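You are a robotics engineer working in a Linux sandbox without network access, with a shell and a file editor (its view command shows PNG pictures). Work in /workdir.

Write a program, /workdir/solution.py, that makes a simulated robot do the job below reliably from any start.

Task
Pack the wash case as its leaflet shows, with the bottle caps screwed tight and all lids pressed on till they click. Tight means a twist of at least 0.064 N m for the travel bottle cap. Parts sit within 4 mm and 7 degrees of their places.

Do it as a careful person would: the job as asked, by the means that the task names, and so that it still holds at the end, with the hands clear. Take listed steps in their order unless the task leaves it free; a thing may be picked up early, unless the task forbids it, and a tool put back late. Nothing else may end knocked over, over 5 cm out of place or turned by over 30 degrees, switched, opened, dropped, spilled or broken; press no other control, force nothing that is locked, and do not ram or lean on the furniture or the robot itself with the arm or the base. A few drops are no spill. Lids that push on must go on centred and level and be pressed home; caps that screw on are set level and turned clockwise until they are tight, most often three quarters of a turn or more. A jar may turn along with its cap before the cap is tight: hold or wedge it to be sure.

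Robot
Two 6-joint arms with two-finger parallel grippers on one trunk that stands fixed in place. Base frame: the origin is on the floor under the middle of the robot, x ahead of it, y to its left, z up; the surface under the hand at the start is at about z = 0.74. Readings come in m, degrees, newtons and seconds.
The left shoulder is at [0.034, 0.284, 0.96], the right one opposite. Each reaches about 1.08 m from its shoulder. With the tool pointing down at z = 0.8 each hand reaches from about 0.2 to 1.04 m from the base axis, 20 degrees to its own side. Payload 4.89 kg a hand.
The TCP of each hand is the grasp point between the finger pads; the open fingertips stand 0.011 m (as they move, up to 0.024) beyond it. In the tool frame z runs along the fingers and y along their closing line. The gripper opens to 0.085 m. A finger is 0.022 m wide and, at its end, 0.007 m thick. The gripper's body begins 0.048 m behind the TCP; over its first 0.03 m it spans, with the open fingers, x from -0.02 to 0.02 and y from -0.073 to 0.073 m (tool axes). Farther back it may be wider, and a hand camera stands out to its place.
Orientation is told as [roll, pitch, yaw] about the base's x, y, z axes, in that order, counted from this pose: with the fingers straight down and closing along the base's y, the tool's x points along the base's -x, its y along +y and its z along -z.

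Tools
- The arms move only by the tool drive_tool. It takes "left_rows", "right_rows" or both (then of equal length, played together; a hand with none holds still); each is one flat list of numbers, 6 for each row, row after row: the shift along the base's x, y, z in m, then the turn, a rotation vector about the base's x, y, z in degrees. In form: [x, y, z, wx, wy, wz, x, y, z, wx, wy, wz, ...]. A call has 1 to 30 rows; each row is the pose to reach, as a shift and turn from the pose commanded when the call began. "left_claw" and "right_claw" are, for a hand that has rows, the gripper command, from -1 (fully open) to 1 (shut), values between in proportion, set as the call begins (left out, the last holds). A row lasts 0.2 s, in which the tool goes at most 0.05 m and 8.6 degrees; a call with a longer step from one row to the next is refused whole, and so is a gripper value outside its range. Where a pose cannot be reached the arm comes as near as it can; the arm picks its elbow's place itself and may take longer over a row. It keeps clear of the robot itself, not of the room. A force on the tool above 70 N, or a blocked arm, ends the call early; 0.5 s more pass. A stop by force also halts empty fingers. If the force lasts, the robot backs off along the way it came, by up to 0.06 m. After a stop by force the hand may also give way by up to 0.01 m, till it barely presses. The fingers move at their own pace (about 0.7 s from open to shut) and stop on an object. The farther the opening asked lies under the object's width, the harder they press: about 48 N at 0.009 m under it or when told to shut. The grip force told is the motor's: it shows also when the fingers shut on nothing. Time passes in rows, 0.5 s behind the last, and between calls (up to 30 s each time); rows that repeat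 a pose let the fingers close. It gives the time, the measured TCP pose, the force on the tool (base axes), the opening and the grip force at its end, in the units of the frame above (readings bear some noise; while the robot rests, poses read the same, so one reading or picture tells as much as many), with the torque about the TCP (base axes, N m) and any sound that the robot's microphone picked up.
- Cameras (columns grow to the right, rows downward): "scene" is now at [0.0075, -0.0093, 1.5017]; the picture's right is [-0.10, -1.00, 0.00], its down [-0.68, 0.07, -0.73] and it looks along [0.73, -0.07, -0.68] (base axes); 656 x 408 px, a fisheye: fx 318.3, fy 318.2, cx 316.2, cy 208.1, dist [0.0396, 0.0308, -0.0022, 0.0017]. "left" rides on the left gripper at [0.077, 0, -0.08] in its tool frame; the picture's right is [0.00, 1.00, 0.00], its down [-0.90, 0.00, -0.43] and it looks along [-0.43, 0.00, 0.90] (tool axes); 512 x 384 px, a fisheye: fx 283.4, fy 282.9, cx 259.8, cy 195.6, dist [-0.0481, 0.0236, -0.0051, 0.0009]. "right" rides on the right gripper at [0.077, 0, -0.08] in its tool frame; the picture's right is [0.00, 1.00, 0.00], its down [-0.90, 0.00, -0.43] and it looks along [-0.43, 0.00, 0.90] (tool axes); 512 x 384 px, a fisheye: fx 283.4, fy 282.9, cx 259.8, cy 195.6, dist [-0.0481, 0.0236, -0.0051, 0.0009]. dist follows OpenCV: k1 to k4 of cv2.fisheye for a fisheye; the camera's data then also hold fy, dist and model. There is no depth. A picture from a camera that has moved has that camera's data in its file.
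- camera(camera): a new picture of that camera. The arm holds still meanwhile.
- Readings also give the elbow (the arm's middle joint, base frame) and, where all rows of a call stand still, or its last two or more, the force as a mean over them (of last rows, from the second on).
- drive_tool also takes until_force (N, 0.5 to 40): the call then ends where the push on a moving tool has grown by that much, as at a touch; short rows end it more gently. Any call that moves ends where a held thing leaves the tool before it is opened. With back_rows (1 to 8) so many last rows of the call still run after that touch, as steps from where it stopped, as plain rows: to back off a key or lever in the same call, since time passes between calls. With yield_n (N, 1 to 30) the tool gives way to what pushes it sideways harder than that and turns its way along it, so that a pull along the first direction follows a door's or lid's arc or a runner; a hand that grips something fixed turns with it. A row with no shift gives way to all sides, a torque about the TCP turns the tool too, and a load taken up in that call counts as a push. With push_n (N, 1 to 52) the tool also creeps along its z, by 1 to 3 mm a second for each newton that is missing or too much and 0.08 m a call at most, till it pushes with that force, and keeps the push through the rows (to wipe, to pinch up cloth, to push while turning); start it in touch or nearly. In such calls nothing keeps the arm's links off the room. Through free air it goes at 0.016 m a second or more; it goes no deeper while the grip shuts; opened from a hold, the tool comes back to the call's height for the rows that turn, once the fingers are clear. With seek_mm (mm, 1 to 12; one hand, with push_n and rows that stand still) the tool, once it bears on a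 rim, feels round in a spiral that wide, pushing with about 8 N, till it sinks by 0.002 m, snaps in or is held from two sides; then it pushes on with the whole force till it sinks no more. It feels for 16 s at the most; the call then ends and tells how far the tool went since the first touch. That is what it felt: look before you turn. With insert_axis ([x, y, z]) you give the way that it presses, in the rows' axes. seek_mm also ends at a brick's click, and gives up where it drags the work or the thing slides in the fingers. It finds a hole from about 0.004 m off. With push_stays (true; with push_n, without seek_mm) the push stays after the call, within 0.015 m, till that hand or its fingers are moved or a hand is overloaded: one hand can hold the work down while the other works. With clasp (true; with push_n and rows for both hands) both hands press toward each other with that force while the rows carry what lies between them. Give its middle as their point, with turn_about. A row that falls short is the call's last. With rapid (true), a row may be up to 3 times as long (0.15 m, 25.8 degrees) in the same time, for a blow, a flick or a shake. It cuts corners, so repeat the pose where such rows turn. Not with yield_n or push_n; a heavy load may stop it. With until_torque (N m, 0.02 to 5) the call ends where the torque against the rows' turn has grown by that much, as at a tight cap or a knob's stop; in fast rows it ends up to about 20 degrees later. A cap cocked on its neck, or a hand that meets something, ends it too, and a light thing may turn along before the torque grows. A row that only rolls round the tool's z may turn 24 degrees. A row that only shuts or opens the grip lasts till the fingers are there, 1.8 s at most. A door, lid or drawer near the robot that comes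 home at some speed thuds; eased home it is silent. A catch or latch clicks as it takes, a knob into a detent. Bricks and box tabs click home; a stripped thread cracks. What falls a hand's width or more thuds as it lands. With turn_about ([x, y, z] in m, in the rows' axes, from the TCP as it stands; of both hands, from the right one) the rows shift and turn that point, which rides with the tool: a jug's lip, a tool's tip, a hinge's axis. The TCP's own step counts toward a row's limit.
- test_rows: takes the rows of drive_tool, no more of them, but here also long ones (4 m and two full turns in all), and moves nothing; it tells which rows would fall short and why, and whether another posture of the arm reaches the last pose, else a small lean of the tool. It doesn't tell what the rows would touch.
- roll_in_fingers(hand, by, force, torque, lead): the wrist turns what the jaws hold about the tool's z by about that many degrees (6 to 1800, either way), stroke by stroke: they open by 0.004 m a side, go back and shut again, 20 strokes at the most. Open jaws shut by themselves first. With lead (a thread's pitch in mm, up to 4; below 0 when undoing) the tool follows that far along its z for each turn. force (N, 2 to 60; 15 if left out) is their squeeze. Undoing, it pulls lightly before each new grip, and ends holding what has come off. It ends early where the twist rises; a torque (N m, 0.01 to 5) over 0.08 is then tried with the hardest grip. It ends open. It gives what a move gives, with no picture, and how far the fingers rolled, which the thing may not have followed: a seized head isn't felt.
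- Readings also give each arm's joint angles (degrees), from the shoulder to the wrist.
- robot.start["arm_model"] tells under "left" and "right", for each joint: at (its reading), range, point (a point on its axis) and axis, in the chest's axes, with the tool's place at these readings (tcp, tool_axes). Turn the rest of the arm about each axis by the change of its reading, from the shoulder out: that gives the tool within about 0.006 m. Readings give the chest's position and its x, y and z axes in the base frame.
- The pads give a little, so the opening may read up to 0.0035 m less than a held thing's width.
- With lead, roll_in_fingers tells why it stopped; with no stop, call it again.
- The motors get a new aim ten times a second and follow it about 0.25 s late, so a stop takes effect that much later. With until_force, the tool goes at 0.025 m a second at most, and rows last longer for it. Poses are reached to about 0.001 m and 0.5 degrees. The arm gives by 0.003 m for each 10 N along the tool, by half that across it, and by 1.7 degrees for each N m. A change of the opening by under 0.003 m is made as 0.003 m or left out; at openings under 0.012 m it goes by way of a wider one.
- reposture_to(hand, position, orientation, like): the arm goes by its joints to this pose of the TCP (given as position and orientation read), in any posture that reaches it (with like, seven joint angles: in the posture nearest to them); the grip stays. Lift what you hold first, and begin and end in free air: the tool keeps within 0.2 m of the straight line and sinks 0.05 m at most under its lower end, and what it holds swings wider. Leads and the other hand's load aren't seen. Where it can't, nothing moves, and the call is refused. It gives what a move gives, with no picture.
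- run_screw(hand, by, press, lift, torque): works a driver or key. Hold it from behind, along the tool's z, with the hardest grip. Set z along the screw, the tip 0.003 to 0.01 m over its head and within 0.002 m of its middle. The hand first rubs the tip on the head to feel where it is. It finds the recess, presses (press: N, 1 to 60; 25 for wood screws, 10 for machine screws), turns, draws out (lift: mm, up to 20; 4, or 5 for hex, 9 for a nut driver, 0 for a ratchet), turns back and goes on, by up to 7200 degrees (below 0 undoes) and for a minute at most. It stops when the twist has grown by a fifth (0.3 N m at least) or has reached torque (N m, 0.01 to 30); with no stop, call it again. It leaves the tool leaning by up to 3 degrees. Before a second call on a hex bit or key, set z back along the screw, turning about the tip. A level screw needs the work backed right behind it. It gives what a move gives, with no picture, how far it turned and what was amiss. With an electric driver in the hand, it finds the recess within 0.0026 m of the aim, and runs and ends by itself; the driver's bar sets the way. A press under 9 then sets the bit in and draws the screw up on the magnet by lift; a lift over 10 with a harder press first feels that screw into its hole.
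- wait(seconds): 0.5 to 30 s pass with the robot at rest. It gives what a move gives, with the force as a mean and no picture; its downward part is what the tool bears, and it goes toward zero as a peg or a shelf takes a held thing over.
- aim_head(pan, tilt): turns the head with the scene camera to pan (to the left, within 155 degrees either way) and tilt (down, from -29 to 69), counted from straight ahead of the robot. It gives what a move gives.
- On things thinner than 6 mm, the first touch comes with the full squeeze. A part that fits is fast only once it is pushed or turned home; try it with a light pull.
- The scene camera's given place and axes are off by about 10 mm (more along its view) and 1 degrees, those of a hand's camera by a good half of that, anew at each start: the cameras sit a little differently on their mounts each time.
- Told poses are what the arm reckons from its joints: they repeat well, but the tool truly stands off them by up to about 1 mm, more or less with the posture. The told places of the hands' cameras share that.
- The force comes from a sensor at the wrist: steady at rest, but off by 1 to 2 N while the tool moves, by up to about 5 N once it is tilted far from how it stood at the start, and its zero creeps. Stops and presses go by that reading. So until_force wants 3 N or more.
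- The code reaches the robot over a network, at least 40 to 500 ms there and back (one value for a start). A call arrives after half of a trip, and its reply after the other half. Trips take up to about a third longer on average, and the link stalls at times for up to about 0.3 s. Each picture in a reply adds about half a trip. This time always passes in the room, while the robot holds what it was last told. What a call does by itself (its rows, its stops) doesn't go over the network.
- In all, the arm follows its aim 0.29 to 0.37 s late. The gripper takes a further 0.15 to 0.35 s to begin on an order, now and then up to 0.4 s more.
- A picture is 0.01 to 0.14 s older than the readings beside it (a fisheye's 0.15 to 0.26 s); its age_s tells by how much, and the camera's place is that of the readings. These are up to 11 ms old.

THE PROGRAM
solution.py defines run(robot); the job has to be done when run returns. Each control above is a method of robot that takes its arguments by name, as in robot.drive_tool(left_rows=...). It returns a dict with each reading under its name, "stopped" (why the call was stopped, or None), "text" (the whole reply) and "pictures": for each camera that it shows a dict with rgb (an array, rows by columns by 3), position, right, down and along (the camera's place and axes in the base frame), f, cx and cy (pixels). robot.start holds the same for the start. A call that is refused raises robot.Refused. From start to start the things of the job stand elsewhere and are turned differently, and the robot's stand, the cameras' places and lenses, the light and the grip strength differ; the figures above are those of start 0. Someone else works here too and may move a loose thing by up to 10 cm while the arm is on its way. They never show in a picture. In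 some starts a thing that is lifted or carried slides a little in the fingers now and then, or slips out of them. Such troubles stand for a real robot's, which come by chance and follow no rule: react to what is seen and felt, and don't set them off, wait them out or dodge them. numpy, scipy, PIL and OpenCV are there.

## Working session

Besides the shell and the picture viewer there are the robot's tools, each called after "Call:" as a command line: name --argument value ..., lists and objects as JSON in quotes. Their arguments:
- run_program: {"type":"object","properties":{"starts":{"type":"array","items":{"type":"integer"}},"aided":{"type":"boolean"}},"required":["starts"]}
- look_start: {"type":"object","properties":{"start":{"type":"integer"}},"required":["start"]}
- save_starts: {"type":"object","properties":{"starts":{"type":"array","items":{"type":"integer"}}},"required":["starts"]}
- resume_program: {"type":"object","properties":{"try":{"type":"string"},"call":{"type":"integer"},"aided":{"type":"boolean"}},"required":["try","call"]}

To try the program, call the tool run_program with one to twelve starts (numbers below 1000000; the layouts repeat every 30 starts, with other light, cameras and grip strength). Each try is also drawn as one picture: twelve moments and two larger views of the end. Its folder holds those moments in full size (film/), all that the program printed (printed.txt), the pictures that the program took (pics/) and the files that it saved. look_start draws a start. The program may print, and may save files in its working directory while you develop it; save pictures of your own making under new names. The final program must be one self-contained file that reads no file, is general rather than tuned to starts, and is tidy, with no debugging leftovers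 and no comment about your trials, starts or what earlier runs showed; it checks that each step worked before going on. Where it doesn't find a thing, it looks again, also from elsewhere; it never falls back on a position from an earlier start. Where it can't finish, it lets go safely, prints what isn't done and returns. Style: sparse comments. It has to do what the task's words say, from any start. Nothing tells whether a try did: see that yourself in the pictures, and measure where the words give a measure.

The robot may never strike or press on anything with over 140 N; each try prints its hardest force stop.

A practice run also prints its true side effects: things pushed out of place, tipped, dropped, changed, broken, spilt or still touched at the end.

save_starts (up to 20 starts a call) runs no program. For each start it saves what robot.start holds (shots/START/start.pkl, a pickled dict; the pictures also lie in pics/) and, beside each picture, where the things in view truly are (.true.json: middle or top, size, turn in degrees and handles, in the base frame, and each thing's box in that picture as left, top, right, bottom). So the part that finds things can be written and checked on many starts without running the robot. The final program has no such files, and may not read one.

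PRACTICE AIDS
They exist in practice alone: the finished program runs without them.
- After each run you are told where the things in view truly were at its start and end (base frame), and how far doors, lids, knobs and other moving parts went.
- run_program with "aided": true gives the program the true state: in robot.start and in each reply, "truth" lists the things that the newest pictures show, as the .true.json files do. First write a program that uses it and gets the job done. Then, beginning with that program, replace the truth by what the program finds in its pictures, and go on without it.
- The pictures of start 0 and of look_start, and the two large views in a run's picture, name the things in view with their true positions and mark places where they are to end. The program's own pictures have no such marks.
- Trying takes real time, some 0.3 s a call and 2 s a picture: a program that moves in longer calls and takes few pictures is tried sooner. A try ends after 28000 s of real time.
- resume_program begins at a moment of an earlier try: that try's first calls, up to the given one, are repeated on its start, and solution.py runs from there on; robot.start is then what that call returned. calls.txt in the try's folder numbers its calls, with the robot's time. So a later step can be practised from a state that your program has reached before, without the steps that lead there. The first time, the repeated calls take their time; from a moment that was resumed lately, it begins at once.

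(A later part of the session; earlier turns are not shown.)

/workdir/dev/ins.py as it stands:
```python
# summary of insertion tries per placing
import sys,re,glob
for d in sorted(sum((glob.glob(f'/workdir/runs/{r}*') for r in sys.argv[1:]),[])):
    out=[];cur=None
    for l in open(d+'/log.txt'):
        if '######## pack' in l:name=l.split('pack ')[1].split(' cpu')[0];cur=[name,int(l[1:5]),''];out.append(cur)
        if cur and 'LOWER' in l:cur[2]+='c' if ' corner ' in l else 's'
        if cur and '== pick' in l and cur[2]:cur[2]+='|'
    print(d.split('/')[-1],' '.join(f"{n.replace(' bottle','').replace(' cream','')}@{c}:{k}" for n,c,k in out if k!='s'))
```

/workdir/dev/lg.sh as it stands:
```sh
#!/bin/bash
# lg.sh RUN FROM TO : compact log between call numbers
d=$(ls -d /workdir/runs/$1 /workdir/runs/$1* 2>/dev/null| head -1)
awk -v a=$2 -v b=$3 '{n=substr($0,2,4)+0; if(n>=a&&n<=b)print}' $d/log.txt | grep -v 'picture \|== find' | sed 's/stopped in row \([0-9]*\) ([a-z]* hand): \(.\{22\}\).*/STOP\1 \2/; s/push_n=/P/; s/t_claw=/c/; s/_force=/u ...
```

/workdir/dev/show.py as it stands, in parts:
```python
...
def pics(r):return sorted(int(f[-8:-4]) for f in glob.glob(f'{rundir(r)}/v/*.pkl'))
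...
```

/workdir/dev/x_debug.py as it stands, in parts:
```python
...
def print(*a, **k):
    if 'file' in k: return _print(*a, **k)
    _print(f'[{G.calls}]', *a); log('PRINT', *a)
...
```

```bash
cd /workdir/dev; ./lg.sh 025_start3 26 46 'give1.0.*=0\.[0-4]' | head -50; cat ../runs/025_start3/calls.txt | sed -n 36,44p | cut -c1-300; grep -n "left the" ../runs/025_start3/log.txt | cut -c1-700; python3 show.py 025_start3 $(python3 -c "
from show import *
print(*[n for n in pics('025_start3') if 33<n<46][:4])")
```

```text
26 ######## pack shampoo bottle cpu 7
27 l n12 d[-62.01 336.66 53.84] w[0. 0. -75.56] -> p [748.5 337.1 952.5] o [-0.1 -0.3 -6.5] F [-0.1 -0.4 0.2] T [0.03, -0.01, -0.01] g85.3/0 
28 errs wash case:[0.64 -0.28 0. -0.07]
28 == pick shampoo bottle left Hold(width=36, tips=42, yaw=0.0, aside=0.0, cost=0.0) angles [80. 0. 0.] cost 0.0
29 l n13 d[-101.53 -210.99 -63.75] w[-0.03 0.1 86.73] c-0.176 -> p [646.9 125.9 888.8] o [-0.1 0.1 79.7] F [-0.1 0.3 -0.5] T [-0.04, 0.02, 0.02] g50.4/0 
30 errs wash case:[0.64 -0.28 0. -0.07]
31 l n1 d[-0.27 0.79 0.] w[0.03 0.02 0.07] -> p [647.1 126.8 889.2] o [-0.1 0.1 79.7] F [0.2 0.5 -0.3] T [-0.08, 0.04, 0.0] g50.4/0 
32 l n9 d[-0.08 -0.06 -30.94] w[0.03 0.02 0.07] uf7 -> p [647.2 127. 858.3] o [-0.1 0.1 80.2] F [-0.5 0.2 0.4] T [-0.04, -0.03, 0.01] g50.4/0 
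33 errs wash case:[0.64 -0.28 0. -0.07] conditioner bottle:[1.35 2.23 0.5]
34 l n1 d[0.2 0.17 0.] w[0.03 0.02 -0.08] -> p [647.2 127. 858.4] o [-0.1 0.1 80.2] F [-0.2 0.1 -0.1] T [-0.02, 0.01, 0.01] g50.4/0 
35 l n13 d[-0.02 -0.03 -53.12] w[0.03 0.02 -0.08] uf7 -> p [647.1 126.7 804.9] o [-0.1 0.1 80.2] F [0.2 0.1 0.5] T [-0.04, 0.04, 0.01] g50.4/0 
36 fit conditioner bottle give6 18/20=0.72 move [-0.18 0.16 0.] [0. 0. 0.]
36 fit night cream pot give6 17/17=0.77 move [-0.19 0.47 0.] [0. 0. 0.]
36 errs wash case:[0.64 -0.28 0. -0.07] conditioner bottle:[1.35 2.23 0.5]
37 l n5 d[0. 0. 0.] w[0. 0. 0.] c0.341 -> p [647.1 126.7 805.1] o [-0.1 0.1 79.7] F [0.1 -0.2 0.2] T [0.02, 0.02, 0.02] g35.6/42 
38 fit shampoo bottle give1.0 57/63=0.84 move [0.21 -0.1 0.] [-0. 0. 0.]
38 == place left
39 l n7 d[0. 0. 128.04] w[-0. -0. 0.] -> p [647. 126.7 932.8] o [-0.1 0.1 79.7] F [0.1 0.4 -0.7] T [-0.07, 0.02, -0.02] g35.6/42 
40 l n11 d[171.82 -75.43 0.09] w[-0.07 0. -73.25] -> p [710.2 99.4 933.5] o [0.3 0. 53.3] F [-0.7 0.3 0.3] T [-0.06, -0.09, 0.0] g28.3/0 STOP4 the held thing left th
40 PRINT the shampoo bottle slipped out of the fingers; trying again
41 l n12 d[11.4 -5.43 182.89] w[-0.32 -0.08 -79.53] -> p [721.4 94.1 1115.9] o [0.1 -0.2 -26.2] F [0. -0.4 -0.7] T [0.06, -0.02, -0.03] g28.3/0 heard: thud
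42 fit wash case give6 245/245=0.98 move [0.63 -0.61 0.] [0. 0. 0.09]
42 errs wash case:[0.64 -0.28 0. -0.07] shampoo bottle:LOST conditioner bottle:[1.35 2.23 0.5]
43 l n10 d[27.26 242.62 -163.25] w[-0.01 0.07 19.32] -> p [748.6 336.9 952.8] o [0. 0. -6.9] F [0.5 -0.1 -0.3] T [0.02, 0.06, 0.01] g28.3/0 
44 fit day cream pot's lid give6 0/1=0.00 move [-0. 0. 0.] [0. 0. 0.]
44 errs wash case:[0.64 -0.28 0. -0.07] shampoo bottle:LOST conditioner bottle:[1.35 2.23 0.5]
45 l n8 d[209.4 18.15 -0.37] w[0.65 -8. -16.95] -> p [958.8 354.6 952.5] o [2.7 -7.4 -24.] F [-0.5 0.4 -0.3] T [-0.08, -0.09, -0.02] g28.3/0 
46 errs wash case:[0.64 -0.28 0. -0.07] shampoo bottle:LOST conditioner bottle:[1.35 2.23 0.5]
36 70.6 s camera
37 73.2 s drive_tool
38 73.2 s camera
39 75.8 s drive_tool
40 77.3 s drive_tool
41 80.5 s drive_tool
42 80.8 s camera
43 83.8 s drive_tool
44 83.9 s camera
54:[  40   75.8]   l n11 d[171.82 -75.43   0.09] w[ -0.07   0.   -73.25]  -> p [710.2  99.4 933.5] o [ 0.3  0.  53.3] F [-0.7  0.3  0.3] T [-0.06, -0.09, 0.0] g28.3/0 stopped in row 4 (left hand): the held thing left the tool; the commanded pose is now the measured one heard: thud stopped in row 4 (left hand): the held thing left the tool; the commanded pose is now the measured one
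```

View /workdir/pics/m.png

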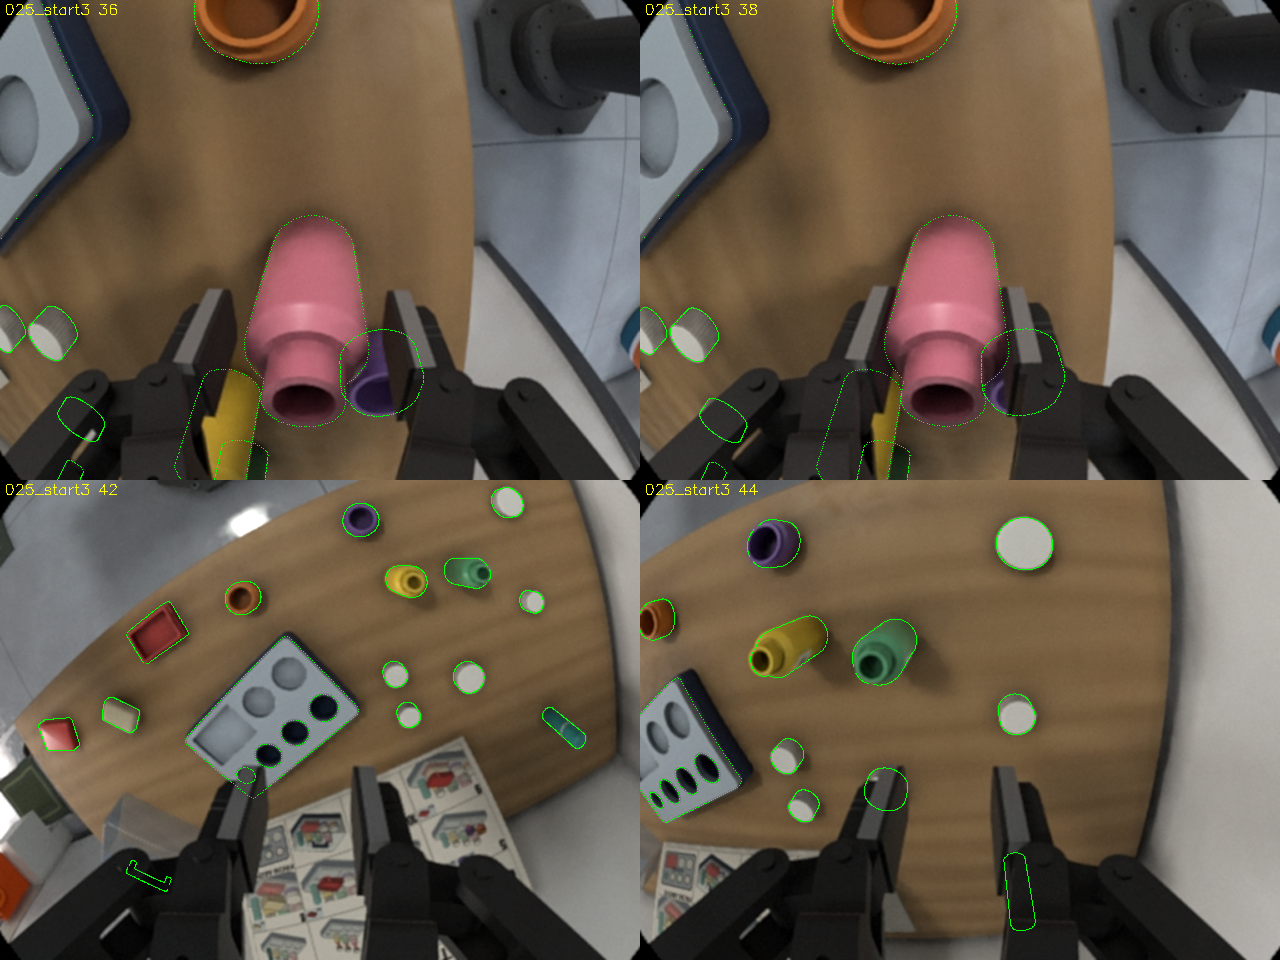

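Call:
run_program --starts '[5,10,11,12,13,14,15,16,17,18]' --aided true

```text
start 5: the program ran to its end; ended at 448 s after 218 calls; force stops 0; side effects: none; picture: runs/026_start5/film.png
truly, at the start (base frame, m): wash case middle [0.788, 0.103, 0.757], turned -175.0 degrees; shampoo bottle middle [0.905, -0.052, 0.781], turned -89.0 degrees; shower gel bottle middle [0.748, 0.427, 0.781], turned -31.0 degrees; conditioner bottle middle [0.885, 0.353, 0.781], turned -104.0 degrees; day cream pot middle [0.891, 0.235, 0.754], turned -36.0 degrees; night cream pot middle [0.993, 0.297, 0.754], turned -168.0 degrees; toothbrush tube middle [0.829, 0.336, 0.789], turned 124.0 degrees; travel soap dish middle [0.669, -0.092, 0.749], turned -127.0 degrees; guest soap middle [0.848, -0.145, 0.752], turned -167.0 degrees; travel bottle cap middle [0.842, -0.053, 0.75], turned 27.0 degrees; travel bottle cap middle [0.71, 0.345, 0.75], turned -116.0 degrees; travel bottle cap middle [0.823, 0.255, 0.75], turned 27.0 degrees; cream pot lid middle [0.674, 0.265, 0.748], turned -154.0 degrees; cream pot lid middle [0.613, 0.134, 0.748], turned -173.0 degrees; soap dish lid middle [0.687, -0.358, 0.751], turned 148.0 degrees; wash case lid middle [0.954, -0.389, 0.797], turned -91.0 degrees
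truly, at the end (base frame, m): wash case middle [0.788, 0.104, 0.757], turned -175.0 degrees; shampoo bottle middle [0.864, 0.079, 0.789], turned 7.0 degrees; shower gel bottle middle [0.834, 0.38, 0.758], turned -118.0 degrees; conditioner bottle middle [0.887, 0.353, 0.781], turned -105.0 degrees; day cream pot middle [0.891, 0.235, 0.754], turned -36.0 degrees; night cream pot middle [0.993, 0.297, 0.754], turned -168.0 degrees; toothbrush tube middle [0.829, 0.336, 0.789], turned 124.0 degrees; travel soap dish middle [0.669, -0.092, 0.749], turned -127.0 degrees; guest soap middle [0.848, -0.145, 0.752], turned -167.0 degrees; travel bottle cap middle [0.842, -0.053, 0.75], turned 27.0 degrees; travel bottle cap middle [0.71, 0.345, 0.75], turned -116.0 degrees; travel bottle cap middle [0.823, 0.255, 0.75], turned 27.0 degrees; cream pot lid middle [0.674, 0.265, 0.748], turned -154.0 degrees; cream pot lid middle [0.613, 0.134, 0.748], turned -173.0 degrees; soap dish lid middle [0.687, -0.358, 0.751], turned 148.0 degrees; wash case lid middle [0.954, -0.389, 0.797], turned -91.0 degrees
[63] the shower gel bottle slipped out of the fingers; trying again
[84] the shower gel bottle is not to be found; trying again
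[106] the shower gel bottle is not to be found; trying again
[128] the shower gel bottle is not to be found; trying again
[150] the shower gel bottle is not to be found; trying again
[172] the shower gel bottle is not to be found; trying again
[194] the shower gel bottle is not to be found; trying again
[216] the shower gel bottle is not to be found; giving up
[216] Stopped: the shower gel bottle is not to be found.
[217] Not done: shower gel bottle, conditioner bottle, shampoo bottle's cap, shower gel bottle's cap, conditioner bottle's cap, toothbrush tube, day cream pot, night cream pot, day cream pot's lid, night cream pot's lid, soap dish, soap, soap dish lid, wash case lid.
time 447.5 calls 217 cpu 20 VERDICT BAD shower gel bottle:[ 21.2 306.3 -31.5] conditioner bottle:[126.2 283.8  -8.5] shampoo bottle's cap:[ -22.7 -131.3  -78.2] shower gel bottle's cap:[  29.2 -126.7  -78.2] caps []

start 10: the program ran to its end; ended at 1004 s after 521 calls; force stops 0; side effects: none; picture: runs/026_start10/film.png
truly, at the start (base frame, m): wash case middle [0.858, 0.086, 0.757], turned 175.0 degrees; shampoo bottle middle [0.928, 0.231, 0.781], turned 143.0 degrees; shower gel bottle middle [0.774, 0.35, 0.781], turned -46.0 degrees; conditioner bottle middle [1.01, 0.323, 0.781], turned -74.0 degrees; day cream pot middle [0.679, 0.455, 0.754], turned 117.0 degrees; night cream pot middle [0.666, 0.06, 0.754], turned -133.0 degrees; toothbrush tube middle [0.664, 0.297, 0.789], turned 129.0 degrees; travel soap dish middle [0.696, -0.116, 0.749], turned -21.0 degrees; guest soap middle [0.817, -0.118, 0.752], turned -105.0 degrees; travel bottle cap middle [0.859, 0.21, 0.75], turned 34.0 degrees; travel bottle cap middle [0.833, 0.425, 0.75],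 turned 35.0 degrees; travel bottle cap middle [0.921, 0.363, 0.75], turned -99.0 degrees; cream pot lid middle [0.784, 0.236, 0.748], turned 105.0 degrees; cream pot lid middle [0.936, 0.461, 0.748], turned 179.0 degrees; soap dish lid middle [0.679, -0.293, 0.751], turned -159.0 degrees; wash case lid middle [0.943, -0.301, 0.797], turned 117.0 degrees
truly, at the end (base frame, m): wash case middle [0.86, 0.086, 0.757], turned 175.0 degrees; shampoo bottle middle [0.932, 0.048, 0.789], turned 167.0 degrees; shower gel bottle middle [0.88, 0.052, 0.789], turned 162.0 degrees; conditioner bottle middle [0.828, 0.056, 0.789], turned -18.0 degrees; night cream pot middle [0.882, 0.115, 0.779], turned -177.0 degrees; toothbrush tube middle [0.779, 0.06, 0.794], turned 74.0 degrees; travel soap dish middle [0.809, 0.122, 0.775], turned -5.0 degrees; travel bottle cap middle [0.88, 0.052, 0.828], turned 72.0 degrees; travel bottle cap middle [0.828, 0.056, 0.828], turned -7.0 degrees; travel bottle cap middle [0.932, 0.048, 0.828], turned -15.0 degrees; cream pot lid middle [0.882, 0.115, 0.795], turned 51.0 degrees; cream pot lid middle [0.936, 0.111, 0.795], turned 55.0 degrees; soap dish lid middle [0.809, 0.122, 0.789], turned -5.0 degrees; wash case lid middle [0.86, 0.086, 0.821], turned 175.0 degrees
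[221] the conditioner bottle's cap has moved; trying again
[520] The wash case is packed and shut.
time 1003.7 calls 520 cpu 37 VERDICT BAD soap:unseen caps [539, 540, 541]

start 11: the program ran to its end; ended at 981 s after 435 calls; force stops 0; side effects: case day on the floor; case day broken; picture: runs/026_start11/film.png
truly, at the start (base frame, m): wash case middle [0.729, 0.014, 0.757], turned -19.0 degrees; shampoo bottle middle [0.885, 0.186, 0.781], turned -178.0 degrees; shower gel bottle middle [0.812, 0.177, 0.781], turned -172.0 degrees; conditioner bottle middle [0.901, 0.056, 0.781], turned 146.0 degrees; day cream pot middle [0.655, 0.438, 0.754], turned 96.0 degrees; night cream pot middle [0.782, 0.475, 0.754], turned -160.0 degrees; toothbrush tube middle [0.717, 0.171, 0.789], turned -120.0 degrees; travel soap dish middle [0.663, -0.177, 0.749], turned 126.0 degrees; guest soap middle [0.821, -0.169, 0.752], turned -42.0 degrees; travel bottle cap middle [0.856, 0.442, 0.75], turned 176.0 degrees; travel bottle cap middle [0.938, 0.263, 0.75], turned -116.0 degrees; travel bottle cap middle [0.909, 0.351, 0.75], turned 174.0 degrees; cream pot lid middle [0.632, 0.188, 0.748], turned -63.0 degrees; cream pot lid middle [0.693, 0.348, 0.748], turned 142.0 degrees; soap dish lid middle [0.634, -0.36, 0.751], turned 125.0 degrees; wash case lid middle [0.813, -0.386, 0.797], turned 97.0 degrees
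truly, at the end (base frame, m): wash case middle [0.73, 0.014, 0.757], turned -20.0 degrees; shampoo bottle middle [0.672, 0.069, 0.789], turned 160.0 degrees; shower gel bottle middle [0.721, 0.052, 0.789], turned 75.0 degrees; conditioner bottle middle [0.77, 0.035, 0.789], turned -24.0 degrees; night cream pot middle [0.782, 0.475, 0.754], turned -160.0 degrees; toothbrush tube middle [0.816, 0.018, 0.794], turned -143.0 degrees; travel soap dish middle [0.663, -0.177, 0.749], turned 126.0 degrees; guest soap middle [0.821, -0.169, 0.752], turned -42.0 degrees; travel bottle cap middle [0.77, 0.035, 0.828], turned -4.0 degrees; travel bottle cap middle [0.672, 0.069, 0.828], turned 52.0 degrees; travel bottle cap middle [0.721, 0.052, 0.828], turned 51.0 degrees; cream pot lid middle [0.632, 0.188, 0.748], turned -63.0 degrees; cream pot lid middle [0.693, 0.348, 0.748], turned 142.0 degrees; soap dish lid middle [0.634, -0.36, 0.751], turned 125.0 degrees; wash case lid middle [0.813, -0.386, 0.797], turned 97.0 degrees
[271] the day cream pot slipped out of the fingers; trying again
[294] the day cream pot is not to be found; trying again
[318] the day cream pot is not to be found; trying again
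[342] the day cream pot is not to be found; trying again
[362] the left hand was stopped on its way; trying again
[385] the day cream pot is not to be found; trying again
[409] the day cream pot is not to be found; trying again
[433] the day cream pot is not to be found; giving up
[433] Stopped: the day cream pot is not to be found.
[434] Not done: day cream pot, night cream pot, day cream pot's lid, night cream pot's lid, soap dish, soap, soap dish lid, wash case lid.
time 980.6 calls 434 cpu 31 VERDICT BAD day cream pot:unseen night cream pot:[ 80.6 483.7 -24.9] day cream pot's lid:[-17.6 177.8 -47.2] night cream pot's lid:[-69.4 196.7 -47.2] caps [539, 540, 540]

start 12: the program ran to its end; ended at 1127 s after 494 calls; force stops 0; side effects: none; picture: runs/026_start12/film.png
truly, at the start (base frame, m): wash case middle [0.786, 0.002, 0.757], turned -86.0 degrees; shampoo bottle middle [0.876, 0.156, 0.781], turned -78.0 degrees; shower gel bottle middle [0.962, 0.282, 0.781], turned -88.0 degrees; conditioner bottle middle [0.789, 0.265, 0.781], turned -142.0 degrees; day cream pot middle [0.875, 0.358, 0.754], turned 73.0 degrees; night cream pot middle [0.608, 0.271, 0.754], turned 124.0 degrees; toothbrush tube middle [0.693, 0.249, 0.789], turned -130.0 degrees; travel soap dish middle [0.647, -0.017, 0.749], turned -11.0 degrees; guest soap middle [0.67, -0.185, 0.752], turned -151.0 degrees; travel bottle cap middle [0.92, -0.15, 0.75], turned 133.0 degrees; travel bottle cap middle [0.626, 0.186, 0.75], turned -84.0 degrees; travel bottle cap middle [0.654, 0.466, 0.75], turned 79.0 degrees; cream pot lid middle [0.642, 0.351, 0.748], turned -43.0 degrees; cream pot lid middle [0.609, 0.105, 0.748], turned 63.0 degrees; soap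 dish lid middle [0.705, -0.288, 0.751], turned 116.0 degrees; wash case lid middle [0.95, -0.368, 0.797], turned -47.0 degrees
truly, at the end (base frame, m): wash case middle [0.785, 0.001, 0.757], turned -88.0 degrees; shampoo bottle middle [0.814, 0.077, 0.789], turned -161.0 degrees; shower gel bottle middle [0.817, 0.025, 0.789], turned -166.0 degrees; conditioner bottle middle [0.819, -0.027, 0.789], turned 61.0 degrees; day cream pot middle [0.751, 0.074, 0.779], turned 46.0 degrees; night cream pot middle [0.753, 0.018, 0.779], turned 76.0 degrees; toothbrush tube middle [0.82, -0.076, 0.794], turned -18.0 degrees; travel soap dish middle [0.756, -0.053, 0.775], turned 93.0 degrees; guest soap middle [0.756, -0.052, 0.783], turned -87.0 degrees; travel bottle cap middle [0.814, 0.077, 0.828], turned 62.0 degrees; travel bottle cap middle [0.819, -0.027, 0.828], turned 30.0 degrees; cream pot lid middle [0.753, 0.018, 0.795], turned -41.0 degrees; cream pot lid middle [0.751, 0.074, 0.795], turned 6.0 degrees; soap dish lid middle [0.756, -0.053, 0.789], turned 93.0 degrees; wash case lid middle [0.785, 0.001, 0.821], turned 93.0 degrees
[493] The wash case is packed and shut.
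time 1126.4 calls 493 cpu 35 VERDICT ok caps [539, 541, 539]

start 13: the program ran to its end; ended at 1096 s after 540 calls; force stops 0; side effects: none; picture: runs/026_start13/film.png
truly, at the start (base frame, m): wash case middle [0.782, -0.05, 0.757], turned -90.0 degrees; shampoo bottle middle [0.818, 0.297, 0.781], turned -170.0 degrees; shower gel bottle middle [0.817, 0.111, 0.781], turned -81.0 degrees; conditioner bottle middle [0.897, 0.312, 0.781], turned -149.0 degrees; day cream pot middle [0.844, 0.192, 0.754], turned -3.0 degrees; night cream pot middle [0.762, 0.217, 0.754], turned -18.0 degrees; toothbrush tube middle [0.73, 0.096, 0.789], turned -179.0 degrees; travel soap dish middle [0.63, 0.091, 0.749], turned 77.0 degrees; guest soap middle [0.65, -0.005, 0.752], turned 29.0 degrees; travel bottle cap middle [0.916, -0.14, 0.75], turned -102.0 degrees; travel bottle cap middle [0.614, 0.397, 0.75], turned 44.0 degrees; travel bottle cap middle [0.815, 0.426, 0.75], turned 30.0 degrees; cream pot lid middle [0.902, 0.126, 0.748], turned -79.0 degrees; cream pot lid middle [0.729, 0.299, 0.748], turned -142.0 degrees; soap dish lid middle [0.681, -0.401, 0.751], turned -155.0 degrees; wash case lid middle [0.868, -0.371, 0.797], turned -3.0 degrees
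truly, at the end (base frame, m): wash case middle [0.782, -0.05, 0.757], turned -91.0 degrees; shampoo bottle middle [0.815, 0.024, 0.789], turned 125.0 degrees; shower gel bottle middle [0.815, -0.029, 0.789], turned 127.0 degrees; conditioner bottle middle [0.814, -0.081, 0.789], turned 66.0 degrees; day cream pot middle [0.753, 0.025, 0.779], turned -72.0 degrees; night cream pot middle [0.751, -0.03, 0.779], turned -50.0 degrees; toothbrush tube middle [0.812, -0.13, 0.794], turned 89.0 degrees; travel soap dish middle [0.749, -0.103, 0.775], turned -91.0 degrees; guest soap middle [0.749, -0.102, 0.783], turned 91.0 degrees; travel bottle cap middle [0.815, 0.024, 0.828], turned 51.0 degrees; travel bottle cap middle [0.814, -0.081, 0.828], turned 149.0 degrees; cream pot lid middle [0.753, 0.025, 0.795], turned 48.0 degrees; cream pot lid middle [0.751, -0.03, 0.795], turned 176.0 degrees; soap dish lid middle [0.749, -0.103, 0.789], turned -91.0 degrees; wash case lid middle [0.782, -0.05, 0.821], turned -91.0 degrees
[263] the day cream pot has moved; trying again
[449] the fingers did not take the soap dish lid as meant; trying again
[463] the fingers did not take the soap dish lid as meant; trying again
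[539] The wash case is packed and shut.
time 1095.6 calls 539 cpu 40 VERDICT ok caps [541, 541, 540]

start 14: the program ran to its end; ended at 825 s after 410 calls; force stops 0; side effects: case night lid is still touched; picture: runs/026_start14/film.png
truly, at the start (base frame, m): wash case middle [0.887, 0.064, 0.757], turned -88.0 degrees; shampoo bottle middle [0.9, 0.318, 0.781], turned 18.0 degrees; shower gel bottle middle [0.869, 0.246, 0.781], turned -4.0 degrees; conditioner bottle middle [0.727, 0.46, 0.781], turned 8.0 degrees; day cream pot middle [0.757, 0.321, 0.754], turned -13.0 degrees; night cream pot middle [0.784, 0.572, 0.754], turned -93.0 degrees; toothbrush tube middle [0.705, 0.244, 0.789], turned 89.0 degrees; travel soap dish middle [0.756, -0.057, 0.749], turned -74.0 degrees; guest soap middle [0.775, -0.175, 0.752], turned -122.0 degrees; travel bottle cap middle [0.943, 0.566, 0.75], turned 54.0 degrees; travel bottle cap middle [0.89, 0.383, 0.75], turned 91.0 degrees; travel bottle cap middle [0.909, 0.473, 0.75], turned -133.0 degrees; cream pot lid middle [0.734, 0.185, 0.748], turned -151.0 degrees; cream pot lid middle [1.089, 0.435, 0.748], turned 132.0 degrees; soap dish lid middle [0.742, -0.287, 0.751], turned 116.0 degrees; wash case lid middle [0.95, -0.3, 0.797], turned 117.0 degrees
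truly, at the end (base frame, m): wash case middle [0.889, 0.064, 0.757], turned -88.0 degrees; shampoo bottle middle [0.919, 0.139, 0.789], turned 130.0 degrees; shower gel bottle middle [0.921, 0.086, 0.789], turned 90.0 degrees; conditioner bottle middle [0.923, 0.035, 0.789], turned -106.0 degrees; night cream pot middle [0.857, 0.082, 0.779], turned -111.0 degrees; toothbrush tube middle [0.924, -0.015, 0.794], turned -149.0 degrees; travel soap dish middle [0.756, -0.057, 0.749], turned -74.0 degrees; guest soap middle [0.775, -0.175, 0.752], turned -122.0 degrees; travel bottle cap middle [0.923, 0.035, 0.828], turned -157.0 degrees; travel bottle cap middle [0.921, 0.086, 0.828], turned 46.0 degrees; travel bottle cap middle [0.919, 0.139, 0.828], turned 24.0 degrees; cream pot lid middle [0.856, 0.137, 0.795], turned 80.0 degrees; cream pot lid middle [1.089, 0.435, 0.876], turned 131.0 degrees; soap dish lid middle [0.742, -0.287, 0.751], turned 116.0 degrees; wash case lid middle [0.95, -0.3, 0.797], turned 117.0 degrees; wash case leaflet middle [1.123, 0.15, 0.873], turned -99.0 degrees
[279] the fingers did not take the toothbrush tube as meant; trying again
[293] the fingers did not take the toothbrush tube as meant; trying again
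[409] the left hand finds no clear way; trying again
[409] the left hand finds no clear way; trying again
[409] the left hand finds no clear way; trying again
[409] the left hand finds no clear way; trying again
[409] the left hand finds no clear way; trying again
[409] the left hand finds no clear way; trying again
[409] the left hand finds no clear way; trying again
[409] the left hand finds no clear way; giving up
[409] Stopped: the left hand finds no clear way.
[409] the left hand finds no clear way
[409] Not done: night cream pot's lid, soap dish, soap, soap dish lid, wash case lid.
time 820.7 calls 409 cpu 32 VERDICT BAD night cream pot's lid:[-1.3 55.  -0.1] soap dish:[-103.8  -65.8  -26.2] soap:[ -84.8 -183.8  -31. ] soap dish lid:[-117.8 -295.8  -37.8] caps [536, 540, 539]

start 15: the program ran to its end; ended at 933 s after 453 calls; force stops 0; side effects: none; picture: runs/026_start15/film.png
truly, at the start (base frame, m): wash case middle [0.852, -0.046, 0.757], turned -92.0 degrees; shampoo bottle middle [0.606, 0.209, 0.781], turned 92.0 degrees; shower gel bottle middle [0.719, 0.228, 0.781], turned -180.0 degrees; conditioner bottle middle [0.687, 0.516, 0.781], turned 121.0 degrees; day cream pot middle [0.821, 0.445, 0.754], turned 65.0 degrees; night cream pot middle [0.839, 0.169, 0.754], turned 12.0 degrees; toothbrush tube middle [0.675, 0.413, 0.789], turned 29.0 degrees; travel soap dish middle [0.655, -0.114, 0.749], turned 1.0 degrees; guest soap middle [0.71, -0.013, 0.752], turned -117.0 degrees; travel bottle cap middle [0.906, 0.143, 0.75], turned 174.0 degrees; travel bottle cap middle [0.607, 0.416, 0.75], turned -125.0 degrees; travel bottle cap middle [0.779, 0.112, 0.75], turned -9.0 degrees; cream pot lid middle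 [0.631, 0.029, 0.748], turned -163.0 degrees; cream pot lid middle [0.661, 0.101, 0.748], turned -31.0 degrees; soap dish lid middle [0.653, -0.218, 0.751], turned 161.0 degrees; wash case lid middle [0.963, -0.312, 0.797], turned -52.0 degrees
truly, at the end (base frame, m): wash case middle [0.853, -0.045, 0.757], turned -92.0 degrees; shampoo bottle middle [0.888, 0.027, 0.789], turned -146.0 degrees; shower gel bottle middle [0.886, -0.024, 0.789], turned -60.0 degrees; conditioner bottle middle [0.884, -0.076, 0.789], turned -54.0 degrees; day cream pot middle [0.821, 0.445, 0.754], turned 65.0 degrees; night cream pot middle [0.839, 0.169, 0.754], turned 12.0 degrees; toothbrush tube middle [0.681, 0.476, 0.753], turned -5.0 degrees; travel soap dish middle [0.655, -0.114, 0.749], turned 1.0 degrees; guest soap middle [0.71, -0.013, 0.752], turned -117.0 degrees; travel bottle cap middle [0.888, 0.027, 0.828], turned 35.0 degrees; travel bottle cap middle [0.884, -0.076, 0.828], turned -60.0 degrees; travel bottle cap middle [0.886, -0.024, 0.828], turned -64.0 degrees; cream pot lid middle [0.631, 0.029, 0.748], turned -163.0 degrees; cream pot lid middle [0.661, 0.101, 0.748], turned -31.0 degrees; soap dish lid middle [0.653, -0.218, 0.751], turned 161.0 degrees; wash case lid middle [0.963, -0.312, 0.797], turned -52.0 degrees
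[270] the toothbrush tube slipped out of the fingers; trying again
[295] the toothbrush tube is not to be found; trying again
[321] the toothbrush tube is not to be found; trying again
[347] the toothbrush tube is not to be found; trying again
[373] the toothbrush tube is not to be found; trying again
[399] the toothbrush tube is not to be found; trying again
[425] the toothbrush tube is not to be found; trying again
[451] the toothbrush tube is not to be found; giving up
[451] Stopped: the toothbrush tube is not to be found.
[452] Not done: toothbrush tube, day cream pot, night cream pot, day cream pot's lid, night cream pot's lid, soap dish, soap, soap dish lid, wash case lid.
time 933.2 calls 452 cpu 30 VERDICT BAD toothbrush tube:[-201.5  601.5  -41. ] day cream pot:[ -3.5 414.8 -24.9] night cream pot:[ 16.4 193.8 -24.9] day cream pot's lid:[-163.5   70.8  -47.2] caps [538, 536, 540]

start 16: the program ran to its end; ended at 995 s after 513 calls; force stops 0; side effects: none; picture: runs/026_start16/film.png
truly, at the start (base frame, m): wash case middle [0.794, 0.017, 0.757], turned -92.0 degrees; shampoo bottle middle [0.919, 0.196, 0.781], turned 73.0 degrees; shower gel bottle middle [0.929, 0.332, 0.781], turned -138.0 degrees; conditioner bottle middle [0.718, 0.272, 0.781], turned -14.0 degrees; day cream pot middle [0.823, 0.379, 0.754], turned 14.0 degrees; night cream pot middle [0.787, 0.188, 0.754], turned -174.0 degrees; toothbrush tube middle [0.674, 0.144, 0.789], turned -44.0 degrees; travel soap dish middle [0.726, -0.225, 0.749], turned 153.0 degrees; guest soap middle [0.778, -0.347, 0.752], turned 53.0 degrees; travel bottle cap middle [0.912, -0.031, 0.75], turned -70.0 degrees; travel bottle cap middle [0.956, 0.072, 0.75],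 turned -133.0 degrees; travel bottle cap middle [0.905, 0.407, 0.75], turned -58.0 degrees; cream pot lid middle [0.676, -0.021, 0.748], turned -68.0 degrees; cream pot lid middle [0.838, 0.301, 0.748], turned 14.0 degrees; soap dish lid middle [0.72, -0.436, 0.751], turned 2.0 degrees; wash case lid middle [0.917, -0.395, 0.797], turned -97.0 degrees
truly, at the end (base frame, m): wash case middle [0.796, 0.016, 0.757], turned -92.0 degrees; shampoo bottle middle [0.831, 0.089, 0.789], turned -18.0 degrees; shower gel bottle middle [0.83, 0.037, 0.789], turned 139.0 degrees; conditioner bottle middle [0.828, -0.015, 0.789], turned 133.0 degrees; day cream pot middle [0.768, 0.091, 0.779], turned 152.0 degrees; night cream pot middle [0.767, 0.036, 0.779], turned -147.0 degrees; toothbrush tube middle [0.827, -0.064, 0.794], turned -135.0 degrees; travel soap dish middle [0.764, -0.037, 0.775], turned 88.0 degrees; guest soap middle [0.763, -0.036, 0.783], turned 88.0 degrees; travel bottle cap middle [0.828, -0.015, 0.828], turned -23.0 degrees; travel bottle cap middle [0.83, 0.037, 0.828], turned 164.0 degrees; travel bottle cap middle [0.831, 0.089, 0.828], turned 1.0 degrees; cream pot lid middle [0.767, 0.036, 0.795], turned -50.0 degrees; cream pot lid middle [0.768, 0.091, 0.795], turned 32.0 degrees; soap dish lid middle [0.764, -0.037, 0.789], turned -92.0 degrees; wash case lid middle [0.796, 0.016, 0.821], turned 88.0 degrees
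[398] the soap dish has moved; trying again
[512] The wash case is packed and shut.
time 994.5 calls 512 cpu 38 VERDICT ok caps [540, 540, 540]

start 17: the program ran to its end; ended at 1387 s after 657 calls; force stops 0; side effects: none; picture: runs/026_start17/film.png
truly, at the start (base frame, m): wash case middle [0.887, -0.078, 0.757], turned 89.0 degrees; shampoo bottle middle [0.9, 0.325, 0.781], turned 120.0 degrees; shower gel bottle middle [1.013, 0.357, 0.781], turned -100.0 degrees; conditioner bottle middle [0.868, 0.251, 0.781], turned -156.0 degrees; day cream pot middle [0.789, 0.422, 0.754], turned -153.0 degrees; night cream pot middle [0.733, -0.053, 0.754], turned 155.0 degrees; toothbrush tube middle [0.751, 0.108, 0.789], turned -161.0 degrees; travel soap dish middle [0.76, -0.21, 0.749], turned -80.0 degrees; guest soap middle [0.679, -0.194, 0.752], turned -65.0 degrees; travel bottle cap middle [1.055, 0.285, 0.75], turned 39.0 degrees; travel bottle cap middle [0.721, 0.041, 0.75], turned 179.0 degrees; travel bottle cap middle [0.684, 0.372, 0.75], turned -54.0 degrees; cream pot lid middle [0.873, 0.144, 0.748], turned 21.0 degrees; cream pot lid middle [0.751, 0.178, 0.748], turned 46.0 degrees; soap dish lid middle [0.782, -0.376, 0.751], turned 73.0 degrees; wash case lid middle [0.948, -0.427, 0.797], turned -106.0 degrees
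truly, at the end (base frame, m): wash case middle [0.887, -0.081, 0.757], turned 88.0 degrees; shampoo bottle middle [0.854, -0.154, 0.789], turned 10.0 degrees; shower gel bottle middle [0.855, -0.102, 0.789], turned 127.0 degrees; conditioner bottle middle [0.857, -0.05, 0.789], turned 100.0 degrees; day cream pot middle [0.917, -0.156, 0.779], turned 84.0 degrees; night cream pot middle [0.918, -0.102, 0.779], turned 148.0 degrees; toothbrush tube middle [0.857, -0.001, 0.794], turned 166.0 degrees; travel soap dish middle [0.76, -0.21, 0.749], turned -80.0 degrees; guest soap middle [0.679, -0.194, 0.752], turned -65.0 degrees; travel bottle cap middle [0.854, -0.154, 0.828], turned 127.0 degrees; travel bottle cap middle [0.855, -0.102, 0.828], turned 47.0 degrees; travel bottle cap middle [0.857, -0.05, 0.828], turned 53.0 degrees; cream pot lid middle [0.911, -0.233, 0.761], turned -102.0 degrees; cream pot lid middle [0.751, 0.178, 0.748], turned 46.0 degrees; soap dish lid middle [0.782, -0.376, 0.751], turned 73.0 degrees; wash case lid middle [0.948, -0.427, 0.797], turned -106.0 degrees
[281] the day cream pot is to be gripped anew; trying again
[318] the night cream pot slipped out of the fingers; trying again
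[363] the day cream pot's lid slipped out of the fingers; trying again
[459] the day cream pot's lid does not go in; trying again
[555] the day cream pot's lid does not go in; trying again
[567] the day cream pot's lid slipped out of the fingers; trying again
[589] the day cream pot's lid is not to be found; trying again
[611] the day cream pot's lid is not to be found; trying again
[633] the day cream pot's lid is not to be found; trying again
[655] the day cream pot's lid is not to be found; giving up
[655] Stopped: the day cream pot's lid is not to be found.
[656] Not done: day cream pot's lid, night cream pot's lid, soap dish, soap, soap dish lid, wash case lid.
time 1386.0 calls 656 cpu 47 VERDICT BAD day cream pot's lid:[ -4.5 -76.8 -34.2] night cream pot's lid:[  -6.4 -131.8  -34.2] soap dish:[-160.  -182.   -26.2] soap:[-241. -166.  -31.] caps [540, 540, 540]

start 18: the program ran to its end; ended at 1047 s after 516 calls; force stops 0; side effects: none; picture: runs/026_start18/film.png
truly, at the start (base frame, m): wash case middle [0.782, 0.0, 0.757], turned -90.0 degrees; shampoo bottle middle [0.99, 0.293, 0.781], turned -64.0 degrees; shower gel bottle middle [0.823, 0.239, 0.781], turned -61.0 degrees; conditioner bottle middle [0.863, 0.308, 0.781], turned -98.0 degrees; day cream pot middle [0.891, 0.194, 0.754], turned 114.0 degrees; night cream pot middle [0.896, 0.071, 0.754], turned 105.0 degrees; toothbrush tube middle [0.691, 0.385, 0.789], turned -138.0 degrees; travel soap dish middle [0.645, -0.014, 0.749], turned -31.0 degrees; guest soap middle [0.647, -0.447, 0.752], turned 161.0 degrees; travel bottle cap middle [0.948, 0.393, 0.75], turned -75.0 degrees; travel bottle cap middle [0.66, 0.096, 0.75], turned 152.0 degrees; travel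 bottle cap middle [0.668, 0.304, 0.75], turned -168.0 degrees; cream pot lid middle [0.661, 0.182, 0.748], turned 174.0 degrees; cream pot lid middle [0.759, 0.368, 0.748], turned 27.0 degrees; soap dish lid middle [0.769, -0.204, 0.751], turned 76.0 degrees; wash case lid middle [0.865, -0.359, 0.797], turned 9.0 degrees
truly, at the end (base frame, m): wash case middle [0.78, 0.0, 0.757], turned -91.0 degrees; shampoo bottle middle [0.815, 0.073, 0.789], turned -156.0 degrees; shower gel bottle middle [0.813, 0.021, 0.789], turned -25.0 degrees; conditioner bottle middle [0.812, -0.031, 0.789], turned -160.0 degrees; day cream pot middle [0.751, 0.075, 0.779], turned 43.0 degrees; night cream pot middle [0.749, 0.019, 0.779], turned 73.0 degrees; toothbrush tube middle [0.811, -0.08, 0.794], turned 92.0 degrees; travel soap dish middle [0.748, -0.054, 0.775], turned -91.0 degrees; guest soap middle [0.747, -0.054, 0.783], turned -91.0 degrees; travel bottle cap middle [0.815, 0.073, 0.828], turned 113.0 degrees; travel bottle cap middle [0.813, 0.021, 0.828], turned 99.0 degrees; travel bottle cap middle [0.812, -0.031, 0.828], turned -170.0 degrees; cream pot lid middle [0.751, 0.075, 0.795], turned -147.0 degrees; cream pot lid middle [0.749, 0.019, 0.795], turned -15.0 degrees; soap dish lid middle [0.748, -0.054, 0.789], turned 89.0 degrees; wash case lid middle [0.78, 0.0, 0.821], turned -91.0 degrees
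[282] the night cream pot has moved; trying again
[515] The wash case is packed and shut.
time 1046.5 calls 515 cpu 36 VERDICT ok caps [540, 540, 540]
```

```bash
cd /workdir/dev; for r in 022_start3 025_start3 026_start5 026_start11 026_start15 026_start17; do grep -n "left the" ../runs/$r/log.txt | while IFS=: read n rest; do echo "-- $r"; head -$n ../runs/$r/log.txt | grep -v "fit\|errs\|picture" | tail -3 | sed 's/  */ /g; s/the commanded pose.*one//' | cut -c1-210; done; done; grep -n "hand.grip(" ../runs/020_start1/solution.py; grep -c "SLID" ../runs/026*/log.txt; python3 ins.py 026
```

```text
-- 022_start3
[ 397 790.2] == place left
[ 397 790.2] == find wash case
[ 398 790.2] l n7 d[ 0. 0. 129.07] w[0. 0. 0.] -> p [666.3 -91.8 865.8] o [-0.1 12. 0.1] F [-0.3 0.1 -0.9] T [-0.06, -0.01, -0.05] g66.0/0 stopped in row 6 (left hand): the held thing left the tool; 
-- 025_start3
[ 38 73.2] == find wash case
[ 39 73.2] l n7 d[ 0. 0. 128.04] w[-0. -0. 0.] -> p [647. 126.7 932.8] o [-0.1 0.1 79.7] F [ 0.1 0.4 -0.7] T [-0.07, 0.02, -0.02] g35.6/42 
[ 40 75.8] l n11 d[171.82 -75.43 0.09] w[ -0.07 0. -73.25] -> p [710.2 99.4 933.5] o [ 0.3 0. 53.3] F [-0.7 0.3 0.3] T [-0.06, -0.09, 0.0] g28.3/0 stopped in row 4 (left hand): the held thing left the tool; 
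-- 026_start5
[ 62 125.8] == place left
[ 62 125.8] == find wash case
[ 63 125.8] l n7 d[ 0. 0. 128.52] w[ 0. -0. -0.01] -> p [747.1 423. 936.3] o [ 0. 18.2 -90. ] F [ 0.6 0.1 -0.9] T [0.03, 0.08, 0.01] g28.1/0 stopped in row 7 (left hand): the held thing left the tool; 
-- 026_start11
[ 358 803.0] l n18 d[ 304.26 89.8 -125.81] w[ 0.03 -0.1 123.36] -> p [724.8 359.5 904.4] o [ -0.1 0.2 123. ] F [-0.6 0.3 -1. ] T [-0.08, -0.07, 0.02] g36.6/16 
[ 360 807.6] l n11 d[ 16.23 -326.49 -0.07] w[ 0.05 0.04 -44.42] -> p [740.3 33.2 903.8] o [ 0.1 0. 79.1] F [-0.6 0.4 -1.1] T [-0.08, -0.07, 0.0] g36.6/15 
[ 362 811.6] l n13 d[-320.46 236.73 125.95] w[ -0.03 -0.02 -78.88] -> p [595.2 140.7 960.7] o [ 0. -0.2 43.1] F [-0.1 -0.1 -1.4] T [-0.02, -0.02, 0.02] g32.6/0 stopped in row 6 (left hand): the held thing left 
-- 026_start15
[ 269 567.5] == place left
[ 269 567.5] == find wash case
[ 270 567.5] l n7 d[ 0. 0. 128.] w[-0. 0. -0.] -> p [672. 409.2 957.6] o [ -0.1 23.7 -130.1] F [ 0.8 0.5 -0.7] T [-0.02, 0.09, -0.01] g16.8/0 stopped in row 7 (left hand): the held thing left the tool; 
-- 026_start17
[ 316 724.0] == find wash case
[ 317 724.0] r n7 d[ 0. 0. 128.07] w[-0. -0. -0.02] -> p [733.1 -53.2 903.6] o [ -0.2 -6.2 130.5] F [ 0.3 0. -0.2] T [0.0, 0.05, 0.0] g41.6/21 
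[ 318 727.1] r n14 d[183.92 -46.03 -0.18] w[ -0.01 -0.37 -91.45] -> p [799.4 -69.5 902.9] o [-0.2 -6.1 97.7] F [0.6 0.3 0.5] T [-0.05, 0.08, 0.01] g30.8/0 stopped in row 5 (right hand): the held thing left the 
-- 026_start17
[ 361 806.4] == find wash case
[ 362 806.4] r n7 d[ 0. 0. 127.84] w[ 0. 0. -0.] -> p [870.9 140.2 895.8] o [ 0. 23.8 -119.5] F [0.6 0.3 0.2] T [-0.06, 0.12, 0.03] g41.6/25 
[ 363 809.5] r n27 d[-179.1 -226.32 0.11] w[ 0.01 -0.12 162.16] -> p [691.8 -86.3 896.7] o [ 0. 24.2 42.5] F [-0.5 -0.9 -0.5] T [0.1, -0.05, -0.05] g34.0/0 stopped in row 27 (right hand): the held thing left th
-- 026_start17
[ 565 1167.7] == find wash case
[ 566 1167.7] r n7 d[ 0. 0. 128.27] w[ 0. -0. -0.] -> p [ 903. -241.5 894.9] o [ 0.1 6.2 60.1] F [-0.4 0.2 -0.3] T [-0.05, -0.06, -0.03] g42.0/25 
[ 567 1170.7] r n12 d[ 5.51 91.59 0.09] w[-0.03 0.05 78.31] -> p [ 905. -214.6 894.4] o [ 0. 6. 83.8] F [-0.1 -0.2 0.4] T [0.04, -0.04, -0.02] g34.0/0 stopped in row 4 (right hand): the held thing left the tool
1196:        hand.grip((hold.width - part.kind.squeeze) * MM, free=False)
1198:            hand.grip(wide(hold))
1211:        hand.grip(ajar(part.hold), free=False)
1323:            hand.grip(0.0, free=False)
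1325:                hand.grip(wide(hold))
1336:            hand.grip(ajar(hold) + 4 * MM)
../runs/026_start10/log.txt:0
../runs/026_start11/log.txt:1
../runs/026_start12/log.txt:0
../runs/026_start13/log.txt:0
../runs/026_start14/log.txt:0
../runs/026_start15/log.txt:1
../runs/026_start16/log.txt:0
../runs/026_start17/log.txt:1
../runs/026_start18/log.txt:0
../runs/026_start5/log.txt:0
026_start10 soap dish@397:sc
026_start11 shampoo's cap@96:ss day pot@259:
026_start12 day pot's lid@305:ss soap dish lid@418:sc
026_start13 night pot@287:sss night pot's lid@354:ss soap dish lid@437:sc
026_start14 night pot's lid@396:
026_start15 toothbrush tube@257:
026_start16 shampoo's cap@96:ss shower gel's cap@146:ss night pot@293:sss
026_start17 night pot@306:ss day pot's lid@350:ssssssssssss|ssssssssssss|
026_start18 soap dish@368:sc soap dish lid@424:scc wash case lid@470:sc
026_start5 shower gel@51:
```

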